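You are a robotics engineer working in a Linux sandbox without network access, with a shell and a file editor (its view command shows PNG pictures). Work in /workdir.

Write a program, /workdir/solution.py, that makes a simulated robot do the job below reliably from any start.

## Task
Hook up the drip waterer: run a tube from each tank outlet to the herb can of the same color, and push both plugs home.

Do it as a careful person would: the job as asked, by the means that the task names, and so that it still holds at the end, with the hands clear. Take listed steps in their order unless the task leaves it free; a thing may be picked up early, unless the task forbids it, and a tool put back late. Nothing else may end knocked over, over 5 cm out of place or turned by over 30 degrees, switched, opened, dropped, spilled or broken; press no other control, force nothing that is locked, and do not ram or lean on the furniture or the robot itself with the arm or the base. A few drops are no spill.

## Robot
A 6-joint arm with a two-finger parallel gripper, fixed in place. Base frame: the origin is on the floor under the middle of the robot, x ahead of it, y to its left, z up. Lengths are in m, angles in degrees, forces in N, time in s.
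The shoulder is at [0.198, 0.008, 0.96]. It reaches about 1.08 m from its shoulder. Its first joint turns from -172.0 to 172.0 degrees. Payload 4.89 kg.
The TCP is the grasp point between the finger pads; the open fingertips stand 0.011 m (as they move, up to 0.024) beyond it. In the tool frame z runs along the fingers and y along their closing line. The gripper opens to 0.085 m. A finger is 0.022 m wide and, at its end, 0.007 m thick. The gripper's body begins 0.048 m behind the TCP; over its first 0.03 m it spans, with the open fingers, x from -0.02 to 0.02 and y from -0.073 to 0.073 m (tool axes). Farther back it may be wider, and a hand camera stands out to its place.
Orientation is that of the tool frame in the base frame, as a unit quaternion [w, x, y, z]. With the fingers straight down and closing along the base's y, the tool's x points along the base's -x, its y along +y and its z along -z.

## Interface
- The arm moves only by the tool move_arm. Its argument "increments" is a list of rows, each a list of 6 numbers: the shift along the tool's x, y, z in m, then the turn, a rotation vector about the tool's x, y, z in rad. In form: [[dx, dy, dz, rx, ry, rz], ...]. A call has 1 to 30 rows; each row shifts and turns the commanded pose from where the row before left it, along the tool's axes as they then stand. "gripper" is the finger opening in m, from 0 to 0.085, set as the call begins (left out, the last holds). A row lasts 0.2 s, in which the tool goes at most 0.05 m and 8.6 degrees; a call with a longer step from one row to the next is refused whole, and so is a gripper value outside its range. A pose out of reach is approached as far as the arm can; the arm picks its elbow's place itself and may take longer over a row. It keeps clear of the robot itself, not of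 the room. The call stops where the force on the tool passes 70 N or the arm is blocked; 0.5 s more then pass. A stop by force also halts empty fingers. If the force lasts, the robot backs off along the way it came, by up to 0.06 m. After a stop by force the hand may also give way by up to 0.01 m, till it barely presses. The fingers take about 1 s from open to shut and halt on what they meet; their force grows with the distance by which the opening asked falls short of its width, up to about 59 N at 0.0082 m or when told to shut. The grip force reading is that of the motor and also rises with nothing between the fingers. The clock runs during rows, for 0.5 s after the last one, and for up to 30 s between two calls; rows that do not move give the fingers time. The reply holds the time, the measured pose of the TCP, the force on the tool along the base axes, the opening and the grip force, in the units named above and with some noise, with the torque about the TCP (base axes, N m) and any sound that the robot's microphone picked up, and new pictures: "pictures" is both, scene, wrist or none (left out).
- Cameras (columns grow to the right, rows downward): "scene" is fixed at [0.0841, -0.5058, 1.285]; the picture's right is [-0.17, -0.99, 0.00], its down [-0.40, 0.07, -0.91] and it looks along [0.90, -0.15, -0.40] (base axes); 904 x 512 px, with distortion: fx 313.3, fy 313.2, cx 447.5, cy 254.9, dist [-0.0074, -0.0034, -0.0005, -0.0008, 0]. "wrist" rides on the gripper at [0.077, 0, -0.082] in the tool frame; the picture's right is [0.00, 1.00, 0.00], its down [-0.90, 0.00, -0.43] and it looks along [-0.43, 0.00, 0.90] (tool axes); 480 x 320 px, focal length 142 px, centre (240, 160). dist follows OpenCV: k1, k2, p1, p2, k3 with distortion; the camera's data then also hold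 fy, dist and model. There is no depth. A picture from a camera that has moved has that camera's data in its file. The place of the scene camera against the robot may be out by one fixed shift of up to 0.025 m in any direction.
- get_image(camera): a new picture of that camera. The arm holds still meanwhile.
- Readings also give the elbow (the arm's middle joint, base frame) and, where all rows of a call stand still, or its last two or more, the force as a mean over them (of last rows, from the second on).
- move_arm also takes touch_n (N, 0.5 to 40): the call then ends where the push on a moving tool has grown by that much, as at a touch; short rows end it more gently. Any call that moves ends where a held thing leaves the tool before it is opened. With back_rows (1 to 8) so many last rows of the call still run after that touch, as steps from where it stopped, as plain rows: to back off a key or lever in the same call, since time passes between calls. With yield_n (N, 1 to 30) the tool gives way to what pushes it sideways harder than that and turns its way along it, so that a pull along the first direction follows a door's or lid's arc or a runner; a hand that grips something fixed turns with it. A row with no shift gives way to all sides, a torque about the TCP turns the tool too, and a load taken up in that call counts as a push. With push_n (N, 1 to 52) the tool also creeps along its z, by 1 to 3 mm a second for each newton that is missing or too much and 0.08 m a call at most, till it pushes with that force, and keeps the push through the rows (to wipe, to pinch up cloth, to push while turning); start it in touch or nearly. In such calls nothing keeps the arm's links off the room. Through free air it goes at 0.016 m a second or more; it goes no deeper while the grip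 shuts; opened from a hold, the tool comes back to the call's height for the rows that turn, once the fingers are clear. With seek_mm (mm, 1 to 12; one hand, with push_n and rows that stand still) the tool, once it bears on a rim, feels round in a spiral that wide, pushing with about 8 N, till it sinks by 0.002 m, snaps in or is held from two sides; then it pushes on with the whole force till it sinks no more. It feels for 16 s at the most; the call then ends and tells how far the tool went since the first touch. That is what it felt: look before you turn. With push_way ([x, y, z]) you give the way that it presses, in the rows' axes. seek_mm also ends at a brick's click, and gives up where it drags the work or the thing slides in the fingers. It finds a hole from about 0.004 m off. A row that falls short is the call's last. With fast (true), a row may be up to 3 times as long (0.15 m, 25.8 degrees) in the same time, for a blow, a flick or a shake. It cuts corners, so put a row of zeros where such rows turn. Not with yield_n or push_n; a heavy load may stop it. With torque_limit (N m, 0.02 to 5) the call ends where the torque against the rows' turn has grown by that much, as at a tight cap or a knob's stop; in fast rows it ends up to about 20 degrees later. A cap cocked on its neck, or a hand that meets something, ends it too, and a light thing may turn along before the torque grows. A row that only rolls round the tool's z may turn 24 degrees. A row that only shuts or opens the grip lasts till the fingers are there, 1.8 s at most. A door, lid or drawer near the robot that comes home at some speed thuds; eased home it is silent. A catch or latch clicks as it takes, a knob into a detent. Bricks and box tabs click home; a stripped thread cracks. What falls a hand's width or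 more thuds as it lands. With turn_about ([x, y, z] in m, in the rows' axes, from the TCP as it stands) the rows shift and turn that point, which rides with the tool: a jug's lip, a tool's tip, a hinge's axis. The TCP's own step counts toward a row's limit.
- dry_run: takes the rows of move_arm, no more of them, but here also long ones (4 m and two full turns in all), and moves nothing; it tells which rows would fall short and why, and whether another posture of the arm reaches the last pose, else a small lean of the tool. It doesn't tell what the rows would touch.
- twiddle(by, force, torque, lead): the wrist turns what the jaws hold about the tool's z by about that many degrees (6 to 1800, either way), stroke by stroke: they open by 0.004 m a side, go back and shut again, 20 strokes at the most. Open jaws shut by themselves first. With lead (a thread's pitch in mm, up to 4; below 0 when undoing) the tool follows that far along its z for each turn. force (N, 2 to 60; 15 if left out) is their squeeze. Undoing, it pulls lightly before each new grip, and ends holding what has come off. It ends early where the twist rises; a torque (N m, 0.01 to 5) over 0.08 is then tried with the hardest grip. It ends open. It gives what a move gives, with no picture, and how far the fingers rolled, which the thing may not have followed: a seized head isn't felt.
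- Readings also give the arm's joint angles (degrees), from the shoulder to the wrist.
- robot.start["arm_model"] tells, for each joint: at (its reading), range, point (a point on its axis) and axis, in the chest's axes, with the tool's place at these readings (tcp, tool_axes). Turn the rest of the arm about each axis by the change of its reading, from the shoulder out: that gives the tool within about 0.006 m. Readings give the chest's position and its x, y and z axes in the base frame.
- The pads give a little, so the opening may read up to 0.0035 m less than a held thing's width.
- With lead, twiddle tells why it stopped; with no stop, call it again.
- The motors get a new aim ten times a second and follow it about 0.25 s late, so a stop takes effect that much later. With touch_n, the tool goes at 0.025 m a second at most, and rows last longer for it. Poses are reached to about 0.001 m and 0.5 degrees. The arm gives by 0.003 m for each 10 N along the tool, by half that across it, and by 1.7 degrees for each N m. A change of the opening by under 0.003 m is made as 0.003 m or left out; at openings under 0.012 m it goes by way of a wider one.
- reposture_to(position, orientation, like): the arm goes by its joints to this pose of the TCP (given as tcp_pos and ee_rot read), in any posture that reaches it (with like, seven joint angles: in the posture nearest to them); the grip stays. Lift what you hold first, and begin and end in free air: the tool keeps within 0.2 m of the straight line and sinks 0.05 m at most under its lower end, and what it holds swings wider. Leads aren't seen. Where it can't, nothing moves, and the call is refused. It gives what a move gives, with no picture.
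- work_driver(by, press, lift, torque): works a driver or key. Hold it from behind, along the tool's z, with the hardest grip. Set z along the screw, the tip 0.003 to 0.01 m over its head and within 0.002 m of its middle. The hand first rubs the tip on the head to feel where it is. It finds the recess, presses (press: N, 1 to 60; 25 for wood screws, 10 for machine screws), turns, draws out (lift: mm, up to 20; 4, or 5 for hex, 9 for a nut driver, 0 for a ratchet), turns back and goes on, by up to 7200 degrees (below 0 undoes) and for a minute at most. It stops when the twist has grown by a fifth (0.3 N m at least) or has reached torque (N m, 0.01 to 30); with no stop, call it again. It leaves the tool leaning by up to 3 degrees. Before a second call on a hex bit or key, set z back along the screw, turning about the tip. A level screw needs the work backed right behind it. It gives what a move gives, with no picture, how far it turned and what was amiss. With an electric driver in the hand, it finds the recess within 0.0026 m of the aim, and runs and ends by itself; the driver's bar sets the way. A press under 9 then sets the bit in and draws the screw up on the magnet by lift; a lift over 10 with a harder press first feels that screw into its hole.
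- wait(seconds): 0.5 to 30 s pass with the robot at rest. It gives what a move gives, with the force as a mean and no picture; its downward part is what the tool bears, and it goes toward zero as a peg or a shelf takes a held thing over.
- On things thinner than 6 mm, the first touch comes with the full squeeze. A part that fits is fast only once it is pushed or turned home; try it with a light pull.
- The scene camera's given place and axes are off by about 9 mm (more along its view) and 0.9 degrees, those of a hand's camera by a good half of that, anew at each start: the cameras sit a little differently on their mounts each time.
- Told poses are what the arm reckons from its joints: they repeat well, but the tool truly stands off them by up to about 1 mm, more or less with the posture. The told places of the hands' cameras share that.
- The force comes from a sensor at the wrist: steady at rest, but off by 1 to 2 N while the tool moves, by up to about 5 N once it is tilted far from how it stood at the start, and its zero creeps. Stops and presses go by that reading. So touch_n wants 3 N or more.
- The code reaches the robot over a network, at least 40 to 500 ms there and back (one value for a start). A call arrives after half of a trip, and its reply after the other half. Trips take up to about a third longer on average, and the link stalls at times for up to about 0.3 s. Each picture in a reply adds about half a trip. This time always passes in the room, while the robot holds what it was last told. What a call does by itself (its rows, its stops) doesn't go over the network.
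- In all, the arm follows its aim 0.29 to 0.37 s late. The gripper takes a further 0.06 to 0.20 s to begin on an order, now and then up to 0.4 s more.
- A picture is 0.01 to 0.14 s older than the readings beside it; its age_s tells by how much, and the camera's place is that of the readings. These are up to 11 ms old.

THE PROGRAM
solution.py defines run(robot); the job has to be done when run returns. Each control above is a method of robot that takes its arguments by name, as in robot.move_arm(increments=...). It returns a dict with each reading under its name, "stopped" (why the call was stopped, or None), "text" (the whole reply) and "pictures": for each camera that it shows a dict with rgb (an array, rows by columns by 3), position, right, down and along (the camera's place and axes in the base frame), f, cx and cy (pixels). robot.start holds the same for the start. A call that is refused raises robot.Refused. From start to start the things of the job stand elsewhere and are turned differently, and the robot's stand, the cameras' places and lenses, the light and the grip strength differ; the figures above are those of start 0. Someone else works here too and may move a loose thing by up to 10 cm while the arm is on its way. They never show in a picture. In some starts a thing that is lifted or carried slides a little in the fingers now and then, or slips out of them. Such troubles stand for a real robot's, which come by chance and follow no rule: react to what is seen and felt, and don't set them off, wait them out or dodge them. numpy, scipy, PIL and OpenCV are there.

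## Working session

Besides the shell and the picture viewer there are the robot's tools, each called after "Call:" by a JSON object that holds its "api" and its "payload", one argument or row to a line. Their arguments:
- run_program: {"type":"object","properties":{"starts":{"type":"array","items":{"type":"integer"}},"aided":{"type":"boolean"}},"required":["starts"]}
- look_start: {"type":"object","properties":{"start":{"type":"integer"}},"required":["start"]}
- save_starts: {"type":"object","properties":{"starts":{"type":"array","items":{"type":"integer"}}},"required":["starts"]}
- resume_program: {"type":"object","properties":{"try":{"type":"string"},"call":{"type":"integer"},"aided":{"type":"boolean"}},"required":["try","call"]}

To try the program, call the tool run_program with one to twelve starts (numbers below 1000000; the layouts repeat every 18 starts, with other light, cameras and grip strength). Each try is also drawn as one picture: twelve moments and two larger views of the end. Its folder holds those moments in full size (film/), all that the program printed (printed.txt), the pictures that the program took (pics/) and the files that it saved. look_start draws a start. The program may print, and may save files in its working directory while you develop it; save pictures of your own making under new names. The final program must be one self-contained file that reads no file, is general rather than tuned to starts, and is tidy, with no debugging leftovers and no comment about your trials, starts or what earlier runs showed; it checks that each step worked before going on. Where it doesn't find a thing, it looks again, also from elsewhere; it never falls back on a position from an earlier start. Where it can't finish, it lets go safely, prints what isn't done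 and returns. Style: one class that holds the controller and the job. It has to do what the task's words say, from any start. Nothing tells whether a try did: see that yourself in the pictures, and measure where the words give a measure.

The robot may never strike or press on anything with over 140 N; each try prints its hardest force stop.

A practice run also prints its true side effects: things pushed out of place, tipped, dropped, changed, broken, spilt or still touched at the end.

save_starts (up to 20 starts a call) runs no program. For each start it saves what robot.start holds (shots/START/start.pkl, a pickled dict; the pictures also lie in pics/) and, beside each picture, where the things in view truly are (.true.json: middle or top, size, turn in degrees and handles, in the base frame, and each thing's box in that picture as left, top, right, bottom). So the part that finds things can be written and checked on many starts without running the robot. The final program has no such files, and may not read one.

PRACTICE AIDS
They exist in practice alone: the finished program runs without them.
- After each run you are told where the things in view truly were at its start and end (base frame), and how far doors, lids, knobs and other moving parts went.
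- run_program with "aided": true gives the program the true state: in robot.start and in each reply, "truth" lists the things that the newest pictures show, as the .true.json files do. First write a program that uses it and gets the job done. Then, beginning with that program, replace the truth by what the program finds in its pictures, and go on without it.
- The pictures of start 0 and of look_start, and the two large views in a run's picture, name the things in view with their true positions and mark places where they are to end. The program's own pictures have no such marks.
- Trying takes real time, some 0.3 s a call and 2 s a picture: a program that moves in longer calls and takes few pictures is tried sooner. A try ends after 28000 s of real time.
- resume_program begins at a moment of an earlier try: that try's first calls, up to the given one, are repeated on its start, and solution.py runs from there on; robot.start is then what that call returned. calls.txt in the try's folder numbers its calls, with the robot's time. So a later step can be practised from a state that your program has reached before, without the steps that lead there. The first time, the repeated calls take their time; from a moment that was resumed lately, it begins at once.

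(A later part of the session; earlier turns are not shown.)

```bash
cd /workdir && ls && wc -l dev/parts/*
```

```text
__pycache__
dev
keep
pics
runs
shots
solution.py
start0
tmp
  129 dev/parts/00_head.py
  113 dev/parts/10_motion.py
   39 dev/parts/20_camera.py
  203 dev/parts/30_survey.py
  334 dev/parts/40_table.py
  266 dev/parts/50_plan.py
  305 dev/parts/60_act.py
  135 dev/parts/70_job.py
 1524 total
```

```bash
cd /workdir && cat dev/parts/00_head* dev/parts/10_motion* dev/parts/20_camera*
```

```text
"""Hooks up the drip waterer: one tube from each herb can to the tank outlet of the same colour.

Places on the waterer are given as (ahead, right, up): from the table top under the middle of the cans' row of
sockets, as seen by someone who faces the sockets. A hand pose is (ahead, right, up, turn, tilt, roll): the middle and
heading of a plug between the fingertips, how far the hand leans back from it, and how far it is rolled about it.
"""
from types import SimpleNamespace as Rec

import cv2
import numpy as np
from scipy import ndimage
from scipy.optimize import least_squares, linear_sum_assignment
from scipy.spatial import cKDTree
from scipy.spatial.distance import cdist
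from scipy.spatial.transform import Rotation

rad = np.radians
UP = np.array([0.0, 0.0, 1.0])
STILL = [0.0] * 6
AHEAD, RIGHT, HEIGHT, TURN, TILT, ROLL = range(6)

# The waterer. Sockets 0 to 6 are those of the cans, 7 to 13 those of the tank, each row from left to right.
SOCKETS = 7
PITCH = 0.064
RAIL_HEIGHT, RAIL_HALF = 0.034, 0.232
TANK_RISE, TANK_SETBACK = 0.124, 0.100
BODY = [((0, -RAIL_HALF, 0), (0.1, RAIL_HALF, 0.056)), ((0.012, -0.225, 0), (0.1, 0.225, 0.125)),
        ((TANK_SETBACK, -0.24, 0), (0.22, 0.24, 0.2))]
RING_OUTER, RING_INNER, RING_HOLE = 0.0143, 0.0078, 0.003

# The tubes and their plugs.
TUBE_LENGTH, TUBE_RADIUS = 0.345, 0.0025
PLUG_RADIUS = 0.0075
PLUG_HALF, PLUG_NOSE, PLUG_BODY = 0.022, 0.0113, (-0.0142, 0.0108)

# The hand and its ways.
FINGER_HALF, FINGER_THICKNESS, FINGER_REACH = 0.011, 0.007, 0.0235
HOVER, STANDOFF = 0.035, 0.02
AISLE = -0.15
GIVE = 0.0003

# The table and the map of its top. Its true height is measured; the usual one only aims the first look.
USUAL_HEIGHT = 0.75
TABLE_FRONT, TABLE_LEFT, TABLE_RIGHT = -0.283, -0.40, 0.45
CELL = 0.0015
MAP_FROM, MAP_TO = np.array([-0.39, -0.51]), np.array([0.16, 0.51])
LEVEL_STEP = 0.003
LEVELS = TUBE_RADIUS + LEVEL_STEP * np.arange(22)

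# Tracing tubes: the length of a step, and the cost of leaving a plug without a partner.
STRIDE = 0.004
ALONE = 35


class DripWatererJob:
    def __init__(self, robot):
        self.robot = robot
        self.mount = np.zeros(6)
        self.frame = None
        self.outlet_of = {}
        self.filled = set()
        self.pose = None
        self.strangers = []
        self.flanks = {-1, 1}
        self.in_vain = 0
        self.last_can = None
        self.setbacks = []
        self.snaps = self.pops = 0
        self.puzzled = self.shut = False
        self.note(robot.start)
        self.arm = self.measure_arm(robot.start)

    # Geometry

    @staticmethod
    def heading(yaw):
        return np.array([np.cos(yaw), np.sin(yaw), 0.0])

    @staticmethod
    def unit(turn):
        return np.stack([np.cos(turn), np.sin(turn)], -1)

    @staticmethod
    def wrap(angle):
        return (angle + np.pi) % (2 * np.pi) - np.pi

    def leaning(self, yaw, tilt):
        """The tool's axes when it faces along yaw with the fingertips tilted forward."""
        z = self.heading(yaw) * np.sin(tilt) - UP * np.cos(tilt)
        y = self.heading(yaw + np.pi / 2)
        return np.column_stack([np.cross(y, z), y, z])

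    def waterer_axes(self):
        return np.column_stack([self.heading(self.frame[3]), self.heading(self.frame[3] - np.pi / 2), UP])

    def spot(self, ahead, right, up):
        place = np.stack(np.broadcast_arrays(ahead, right, up - RAIL_HEIGHT), -1)
        return self.frame[:3] + place @ self.waterer_axes().T

    def local(self, points):
        return (points - self.frame[:3]) @ self.waterer_axes() + RAIL_HEIGHT * UP

    def sockets(self, frame=None):
        x, y, z, yaw, pitch, setback, rise = self.frame if frame is None else frame
        steps = np.arange(SOCKETS) - SOCKETS // 2
        rail = np.array([x, y, z]) + steps[:, None] * pitch * self.heading(yaw - np.pi / 2)
        return np.concatenate([rail, rail + setback * self.heading(yaw) + rise * UP])

    def seat(self, socket):
        """Where the middle of a plug is when it is home in this socket."""
        return self.local(self.sockets()[socket]) - [PLUG_NOSE, 0, 0]

    def tool_at(self, pose):
        """The TCP's place and the tool's axes for a hand pose. The fingers clear the table and the socket's face."""
        ahead, right, up, turn, tilt, roll = pose
        yaw = self.frame[3] - turn
        axes = self.leaning(yaw, tilt)
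        tip = ((PLUG_NOSE - 0.0045 - FINGER_HALF * np.cos(tilt)) * self.heading(yaw)
               + (0.0015 + FINGER_HALF * np.sin(tilt) - PLUG_RADIUS) * UP)
        rolled = Rotation.from_rotvec(roll * self.heading(yaw)).as_matrix()
        return self.spot(ahead, right, up) + rolled @ (tip - FINGER_REACH * axes[:, 2]), rolled @ axes

    @staticmethod
    def changed(pose, **values):
        pose = np.array(pose, float)
        for name, value in values.items():
            pose[("ahead", "right", "up", "turn", "tilt", "roll").index(name)] = value
        return pose

    # Moving the arm

    def note(self, reply):
        w, x, y, z = reply["ee_rot"]
        self.pos = np.array(reply["tcp_pos"], float)
        self.axes = Rotation.from_quat([x, y, z, w]).as_matrix()
        self.force = np.array(reply["force"] if reply.get("stopped") else reply.get("mean force", reply["force"]), float)
        self.gap = reply["finger_gap"]
        self.snaps += (reply.get("heard") or "").count("snap")
        self.pops += (reply.get("heard") or "").count("pop")
        return reply

    @staticmethod
    def measure_arm(start):
        model = start["arm_model"]
        point, axis = np.array(model["point"]), np.array(model["axis"])

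        def across(a, b):
            return np.linalg.norm(np.cross(point[b] - point[a], axis[1]))

        return Rec(base=start["chest position"] + point[0], length=across(1, 3) + across(3, 4),
                   offset=(point[5] - point[0]) @ axis[1], wrist=abs((point[6] - point[5]) @ axis[5]),
                   hand=(model["tcp"] - point[5]) @ axis[6])

    def posture(self, pos, axes):
        """The first joint's angle for this tool pose, and how much of the arm's length is left to spare."""
        wrist = pos - self.arm.hand * axes[:, 2] - self.arm.base
        pan = np.arctan2(wrist[1], wrist[0]) - np.arcsin(min(self.arm.offset / np.hypot(*wrist[:2]), 1.0))
        normal = self.heading(pan + np.pi / 2)
        link = np.cross(axes[:, 2], normal)
        stretch = wrist - self.arm.offset * normal - self.arm.wrist * link / np.linalg.norm(link)
        return pan, self.arm.length - np.linalg.norm(stretch)

    def turn_range(self, pose):
        pan, _ = self.posture(*self.tool_at(pose))
        return self.wrap(self.frame[3] - pan) + rad(np.array([-160, 160]))

    def reachable(self, pose, spare=0.012):
        least, most = self.turn_range(pose)
        return self.posture(*self.tool_at(pose))[1] > spare and least < pose[TURN] < most

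    def within_reach(self, pose):
        inward = self.local(self.arm.base)[:2] - pose[:2]
        pose = np.array(pose, float)
        for _ in range(30):
            if self.posture(*self.tool_at(pose))[1] > 0.012:
                break
            pose[:2] += 0.01 * inward / np.linalg.norm(inward)
        return pose

    def run_rows(self, rows, pictures="none", **options):
        if "gripper" in options:
            self.shut = options["gripper"] == 0
        while True:
            part, rows = rows[:30], rows[30:]
            reply = self.note(self.robot.move_arm(increments=part, pictures="none" if rows else pictures, **options))
            if reply["stopped"] or not rows:
                return reply

    def rows_through(self, stations, step):
        rows, pos, axes = [], self.pos, self.axes
        for next_pos, next_axes in stations:
            shift, turn = next_pos - pos, Rotation.from_matrix(axes.T @ next_axes).as_rotvec()
            count = max(1, int(np.ceil(max(np.linalg.norm(shift) / step, np.linalg.norm(turn) / rad(8.4)))))
            for i in range(count):
                facing = axes @ Rotation.from_rotvec(turn * i / count).as_matrix()
                rows.append((np.r_[facing.T @ shift, turn] / count).tolist())
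            pos, axes = next_pos, next_axes
        return rows

    def move(self, pos, axes, step=0.04, rest=0, **options):
        return self.run_rows(self.rows_through([(pos, axes)], step) + [STILL] * rest, **options)

    def travel(self, *poses, step=0.03, rest=0, **options):
        """Takes the hand through these poses; after a stop, self.pose is where it got to."""
        path = [self.pose]
        for pose in poses:
            change = pose - path[-1]
            count = int(np.ceil(max(np.linalg.norm(change[:3]) / step, np.linalg.norm(change[3:]) / rad(7), 1e-6)))
            path += list(np.linspace(path[-1], pose, count + 1)[1:])
        stations = [self.tool_at(pose) for pose in path]
        reply = self.run_rows(self.rows_through(stations[1:], 0.048) + [STILL] * rest, **options)
        self.pose = path[-1]
        if reply["stopped"]:
            nearest = np.argmin([np.linalg.norm(pos - self.pos) + 0.05 * np.linalg.norm(axes - self.axes)
                                 for pos, axes in stations])
            self.pose = path[nearest] + np.r_[(self.pos - stations[nearest][0]) @ self.waterer_axes(), 0, 0, 0]
            self.say("STOPPED", self.pose, self.force, reply["stopped"][:60])
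        return reply

    def nudge(self, shift, rows=1, rest=0, **options):
        """Shifts the commanded pose by (ahead, right, up), whatever the load on the hand."""
        row = np.r_[self.axes.T @ self.waterer_axes() @ shift / rows, 0, 0, 0].tolist()
        self.pose = self.pose + np.r_[shift, 0, 0, 0]
        return self.run_rows([row] * rows + [STILL] * rest, **options)

    def load_since(self, idle):
        return (self.force - idle) @ self.waterer_axes()

    def ease(self, idle, keep=0.0):
        """Gives way to the load on the hand, till no more than this push ahead is left."""
        self.run_rows([STILL] * 2)
        for _ in range(5):
            load = self.load_since(idle)
            load[AHEAD] = min(load[AHEAD] + keep, 0)
            if np.linalg.norm(load) < 3:
                break
            self.nudge(load * GIVE, rows=2, rest=2)
        self.pose = self.pose + np.r_[(self.pos - self.tool_at(self.pose)[0]) @ self.waterer_axes(), 0, 0, 0]

    def set_fingers(self, opening, **options):
        return self.run_rows([STILL] * 4, gripper=opening, **options)

    # Cameras

    def view_of(self, reply, camera="wrist"):
        picture = reply["pictures"][camera]
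        axes = Rotation.from_matrix(np.column_stack([picture[name] for name in ("right", "down", "along")]))
        return Rec(rgb=np.float32(picture["rgb"]), told_pos=np.array(picture["position"], float),
                   told_axes=axes.as_matrix(), f=picture["f"], centre=np.array([picture["cx"], picture["cy"]]),
                   on_hand=camera == "wrist")

    def look_from(self, pos, axes):
        return self.view_after(self.move(pos, axes, rest=2, pictures="wrist"))

    def view_after(self, reply):
        if "wrist" not in reply.get("pictures", {}):
            reply = self.robot.get_image(camera="wrist")
        return self.view_of(reply)

    def camera(self, view, mount=None):
        if not view.on_hand:
            return view.told_pos, view.told_axes
        mount = self.mount if mount is None else mount
        return view.told_pos + view.told_axes @ mount[:3], view.told_axes @ Rotation.from_rotvec(mount[3:6]).as_matrix()

    def project(self, view, points, mount=None):
        pos, axes = self.camera(view, mount)
        local = (points - pos) @ axes
        return view.centre + view.f * local[..., :2] / np.maximum(local[..., 2:], 1e-4)

    def on_level(self, view, pixels, height):
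        pos, axes = self.camera(view)
        flat = (np.asarray(pixels, float) - view.centre) / view.f
        ray = np.concatenate([flat, np.ones_like(flat[..., :1])], -1) @ axes.T
        return pos + ray * ((height - pos[2]) / np.minimum(ray[..., 2:], -1e-3))

    def sample(self, view, points, image=None, outside=0.0):
        pixels = np.float32(np.clip(self.project(view, points), -1e4, 1e4))
        return cv2.remap(view.rgb if image is None else image, pixels[..., 0], pixels[..., 1], cv2.INTER_LINEAR,
                         borderMode=cv2.BORDER_CONSTANT, borderValue=(outside,) * 3)
```

```bash
cd /workdir && cat dev/parts/30_survey*
```

```text
    # Finding the waterer

    @staticmethod
    def teal(rgb):
        hue, sat, val = cv2.split(cv2.cvtColor(np.float32(rgb) / 255, cv2.COLOR_RGB2HSV))
        return (hue > 155) & (hue < 192) & (sat > 0.25) & (val > 0.2)

    def teal_spots(self, view, height):
        count, _, stats, middles = cv2.connectedComponentsWithStats(np.uint8(self.teal(view.rgb)))
        spots = self.on_level(view, middles[1:], height)
        pos, _ = self.camera(view)
        area = stats[1:, cv2.CC_STAT_AREA] * np.sum((spots - pos) ** 2, 1) / view.f ** 2
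        keep = (stats[1:, cv2.CC_STAT_AREA] >= 4) & (area > 5e-5) & (area < 4e-3) & (np.hypot(*spots[:, :2].T) < 1.2)
        return spots[keep]

    @staticmethod
    def densest(spots, reach=0.33):
        near = np.linalg.norm(spots[:, None] - spots[None], axis=2) < reach
        middle = spots[near[np.argmax(near.sum(1))]].mean(0)
        return spots[np.linalg.norm(spots - middle, axis=1) < reach + 0.05]

    def plug_level(self, views, middle):
        xs = np.arange(-0.4, 0.4, 0.004)
        grid = np.stack([*np.meshgrid(xs + middle[0], xs + middle[1]), np.zeros((len(xs),) * 2)], -1)
        masks = [np.float32(self.teal(v.rgb)) for v in views]
        levels = np.arange(middle[2] - 0.15, middle[2] + 0.15, 0.002)
        scores = []
        for level in levels:
            a, b = (self.sample(v, grid + level * UP, m) for v, m in zip(views, masks))
            scores.append((a * b).sum() / np.sqrt((a * a).sum() * (b * b).sum() + 1e-9))
        return levels[np.argmax(scores)], max(scores)

    def ring_candidates(self, view, middle, yaw, height):
        side, depth = np.meshgrid(np.arange(-0.42, 0.42, 0.002), np.arange(-0.08, 0.24, 0.002))
        grid = middle * [1, 1, 0] + height * UP + depth[..., None] * self.heading(yaw) + side[..., None] * self.heading(yaw + np.pi / 2)
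        best = np.zeros(side.shape, np.float32)
        for facing in yaw + rad(np.array([-24, -8, 8, 24])):
            left = self.heading(facing + np.pi / 2)
            def circle(radius, count):
                return np.stack([self.sample(view, grid + radius * (np.cos(a) * left + np.sin(a) * UP))
                                 for a in np.arange(count) * 2 * np.pi / count])
            paint = circle(0.011, 10)
            face = np.concatenate([circle(0.0175, 10), circle(0.0045, 4)])
            contrast = np.linalg.norm(paint.mean(0) - face.mean(0), axis=-1)
            spread = np.sqrt(paint.var(0).sum(-1) + face.var(0).sum(-1))
            best = np.maximum(best, contrast / (spread + 8))
        peaks = (best == ndimage.maximum_filter(best, 11)) & (best > 0.45)
        order = np.argsort(-best[peaks])[:40]
        return grid[peaks][order], best[peaks][order]

    def fit_row(self, points, weights, yaw):
        best = (0, None, None, 0)
        steps = np.arange(SOCKETS) - SOCKETS // 2
        for a in points:
            for b in points:
                apart = np.linalg.norm(b - a)
                n = round(apart / PITCH)
                facing = np.arctan2(*(b - a)[1::-1]) + np.pi / 2
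                if not 2 <= n < SOCKETS or abs(apart / n - PITCH) > 0.004 or abs(self.wrap(facing - yaw)) > rad(50):
                    continue
                for first in range(SOCKETS - n):
                    row = a + (steps - steps[first])[:, None] * (b - a) / n
                    miss = np.linalg.norm(row[:, None] - points[None], axis=2)
                    hit = miss.min(1) < 0.007
                    score = np.minimum(weights[miss.argmin(1)], 1.0)[hit].sum()
                    if score > best[0]:
                        best = (score, row.mean(0), facing, hit.sum())
        return best[1:]

    def find_ring(self, view, guess, reach):
        cell = 0.0005
        half = int(0.0185 / cell)
        ticks = np.arange(-half - int(reach / cell), half + int(reach / cell) + 1) * cell
        right = self.heading(self.frame[3] - np.pi / 2)
        grid = guess + ticks[None, :, None] * right + ticks[:, None, None] * UP
        patch = self.sample(view, grid)
        radius = np.hypot(*np.mgrid[-half:half + 1, -half:half + 1]) * cell
        window = np.float32((radius < half * cell) & (radius > RING_HOLE + 0.001))
        window /= window.sum()
        ring = np.clip((RING_OUTER - radius) / 0.0015 + 0.5, 0, 1) * np.clip((radius - RING_INNER) / 0.0015 + 0.5, 0, 1)
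        ring -= (ring * window).sum()
        ring /= np.sqrt((ring ** 2 * window).sum())
        def slide(image, kernel):
            return cv2.filter2D(image, -1, np.float32(kernel))[half:-half, half:-half]
        match = (slide(patch, ring * window) ** 2).sum(-1)
        variance = (slide(patch ** 2, window) - slide(patch, window) ** 2).sum(-1)
        score = match / (variance + 20)
        i, j = np.unravel_index(np.argmax(score), score.shape)
        if min(i, j) == 0 or max(i, j) == len(score) - 1:
            return None
        def vertex(a, b, c):
            return 0.5 * (a - c) / (a - 2 * b + c)
        offset = np.array([vertex(*score[i, j - 1:j + 2]), vertex(*score[i - 1:i + 2, j])]) * cell
        place = grid[i + half, j + half] + offset[0] * right + offset[1] * UP
        cut = patch[i:i + 2 * half + 1, j:j + 2 * half + 1]
        return Rec(place=place, pixel=self.project(view, place), score=float(score[i, j]),
                   paint=np.median(cut[(radius > 0.009) & (radius < 0.013)], 0), face=np.median(cut[(radius > 0.016) & (window > 0)], 0))

    def rings_in(self, view, reach, least=0.55):
        found = {}
        size = np.array(view.rgb.shape[1::-1])
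        for index, guess in enumerate(self.sockets()):
            pixel = self.project(view, guess)
            if np.all(pixel > 12) and np.all(pixel < size - 12):
                ring = self.find_ring(view, guess, reach)
                if ring and ring.score > least:
                    found[index] = ring
        return found

    def adjust(self, views, reach):
        """Fits the hand camera's mount and the waterer's place to the rings in these views; gives the misfit in pixels."""
        seen = [self.rings_in(view, reach) for view in views]
        if sum(map(len, seen)) < 2 * SOCKETS:
            return np.inf
        model = np.array([PITCH, TANK_SETBACK, TANK_RISE])

        def misses(x):
            places = self.sockets(x[6:])
            return np.concatenate([(self.project(view, places[list(rings)], x[:6]) - [r.pixel for r in rings.values()]).ravel()
                                   for view, rings in zip(views, seen) if rings])

        def cost(x):
            return np.r_[misses(x) / 0.3, x[:3] / 0.006, x[3:6] / 0.012, (x[10:] - model) / [0.001, 0.004, 0.004]]

        fit = least_squares(cost, np.r_[self.mount, self.frame], loss="soft_l1", x_scale=0.001)
        self.mount, self.frame = fit.x[:6], fit.x[6:]
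        self.say("adjust", [len(s) for s in seen], np.mean(np.abs(misses(fit.x))), self.mount * 1e3, self.frame)
        return np.mean(np.abs(misses(fit.x)))

    def match_colours(self, views):
        """Pairs each can with the tank outlet whose ring is painted most like its own; tells whether that is clear."""
        seen = [self.rings_in(view, 0.003, 0.4) for view in views]
        sightings = [sorted((rings[i] for rings in seen if i in rings), key=lambda ring: -ring.score)[:3]
                     for i in range(2 * SOCKETS)]
        if not all(sightings):
            return False
        paint = np.array([np.median([np.log((ring.paint + 10) / (ring.face + 10)) for ring in rings], 0) for rings in sightings])
        cans, outlets = (row - row.mean(0) for row in (paint[:SOCKETS], paint[SOCKETS:]))
        unlike = np.sum((cans[:, None] / cans.std() - outlets[None] / outlets.std()) ** 2, -1)
        best = linear_sum_assignment(unlike)[1]
        self.outlet_of = {can: SOCKETS + int(outlet) for can, outlet in enumerate(best)}
        self.say("colours", self.outlet_of, np.sort(unlike, 1)[:, :2].T)
        paired = unlike[:, best]
        swap = paired + paired.T - paired.diagonal() - paired.diagonal()[:, None]
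        return swap[~np.eye(SOCKETS, dtype=bool)].min() > 0.5

    def rough_places(self):
        """Where plugs seem to lie: first by the pictures at the start, then by looking round from where the hand stood."""
        pos = self.pos
        views = [self.view_of(self.robot.start, name) for name in ("scene", "wrist")]
        for turn in rad(np.array([0, -60, 60, 120, -120, 0])):
            spots = np.concatenate([self.teal_spots(view, USUAL_HEIGHT) for view in views])
            if len(spots) >= 3:
                yield self.densest(spots).mean(0)
            views = [self.look_from(pos, self.leaning(np.arctan2(pos[1], pos[0]) / 2 + turn / 2, rad(40)))]

    def find_heap(self, middle):
        """Measures where the row of loose plugs lies; gives its middle and the heading that faces it, or None."""
        yaw = np.arctan2(middle[1], middle[0])
        views = [self.look_from(middle + side * self.heading(yaw + np.pi / 2) + 0.35 * UP, self.leaning(yaw, 0))
                 for side in (0.08, -0.08)]
        level, agreement = self.plug_level(views, middle)
        spots = np.concatenate([self.teal_spots(view, level) for view in views])
        self.say("heap", level, agreement, len(spots))
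        if agreement < 0.3 or len(spots) < 6:
            return None
        spots = self.densest(spots)
        middle = spots.mean(0)
        across = np.linalg.svd((spots - middle)[:, :2])[2][1]
        across = across * np.sign(across @ middle[:2])
        return middle, np.arctan2(across[1], across[0])

    def measure_waterer(self, middle, yaw, back, aside, up):
        """Looks for the rings behind the loose plugs from this place, then measures them from nearer by."""
        view = self.look_from(middle - back * self.heading(yaw) + aside * self.heading(yaw + np.pi / 2) + up * UP,
                              self.leaning(yaw, rad(30)))
        points, weights = self.ring_candidates(view, middle, yaw, middle[2] - PLUG_RADIUS + RAIL_HEIGHT)
        centre, facing, hits = self.fit_row(points, weights, yaw)
        self.say("row", centre, facing, hits)
        if hits < SOCKETS - 1:
            return False
        self.mount, self.frame = np.zeros(6), np.r_[centre, facing, PITCH, TANK_SETBACK, TANK_RISE]
        views = [view]
        for ahead, right, up, turn, tilt in [(-0.10, 0.0, 0.154, 0, 30), (-0.07, -0.14, 0.124, -25, 20),
                                             (-0.03, -0.13, 0.204, 15, 0), (-0.01, -0.10, 0.194, -10, 35),
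                                             (-0.01, 0.10, 0.194, 10, 35), (-0.03, 0.13, 0.204, -15, 0),
                                             (-0.07, 0.14, 0.124, 25, 20), (-0.07, -0.07, 0.085, 0, 8),
                                             (-0.07, 0.07, 0.085, 0, 8)]:
            views.append(self.look_from(self.spot(ahead, right + aside / 3, up), self.leaning(facing + rad(turn), rad(tilt))))
        self.pose = np.array([AISLE, 0, 0.15, 0, rad(4), 0])
        self.move(*self.tool_at(self.pose))
        return all(self.adjust(views, reach) < most for reach, most in ((0.012, 3), (0.006, 1), (0.003, 0.5))) and self.match_colours(views)

    def survey(self):
        """Finds the waterer and which outlet belongs to which can; tells whether that worked."""
        for place in self.rough_places():
            heap = self.find_heap(place)
            if heap and any(self.measure_waterer(*heap, *station)
                            for station in ((0.06, 0, 0.21), (0.04, 0.06, 0.17), (0.09, -0.06, 0.17))):
                return True
        self.frame = self.pose = None
        return False
```

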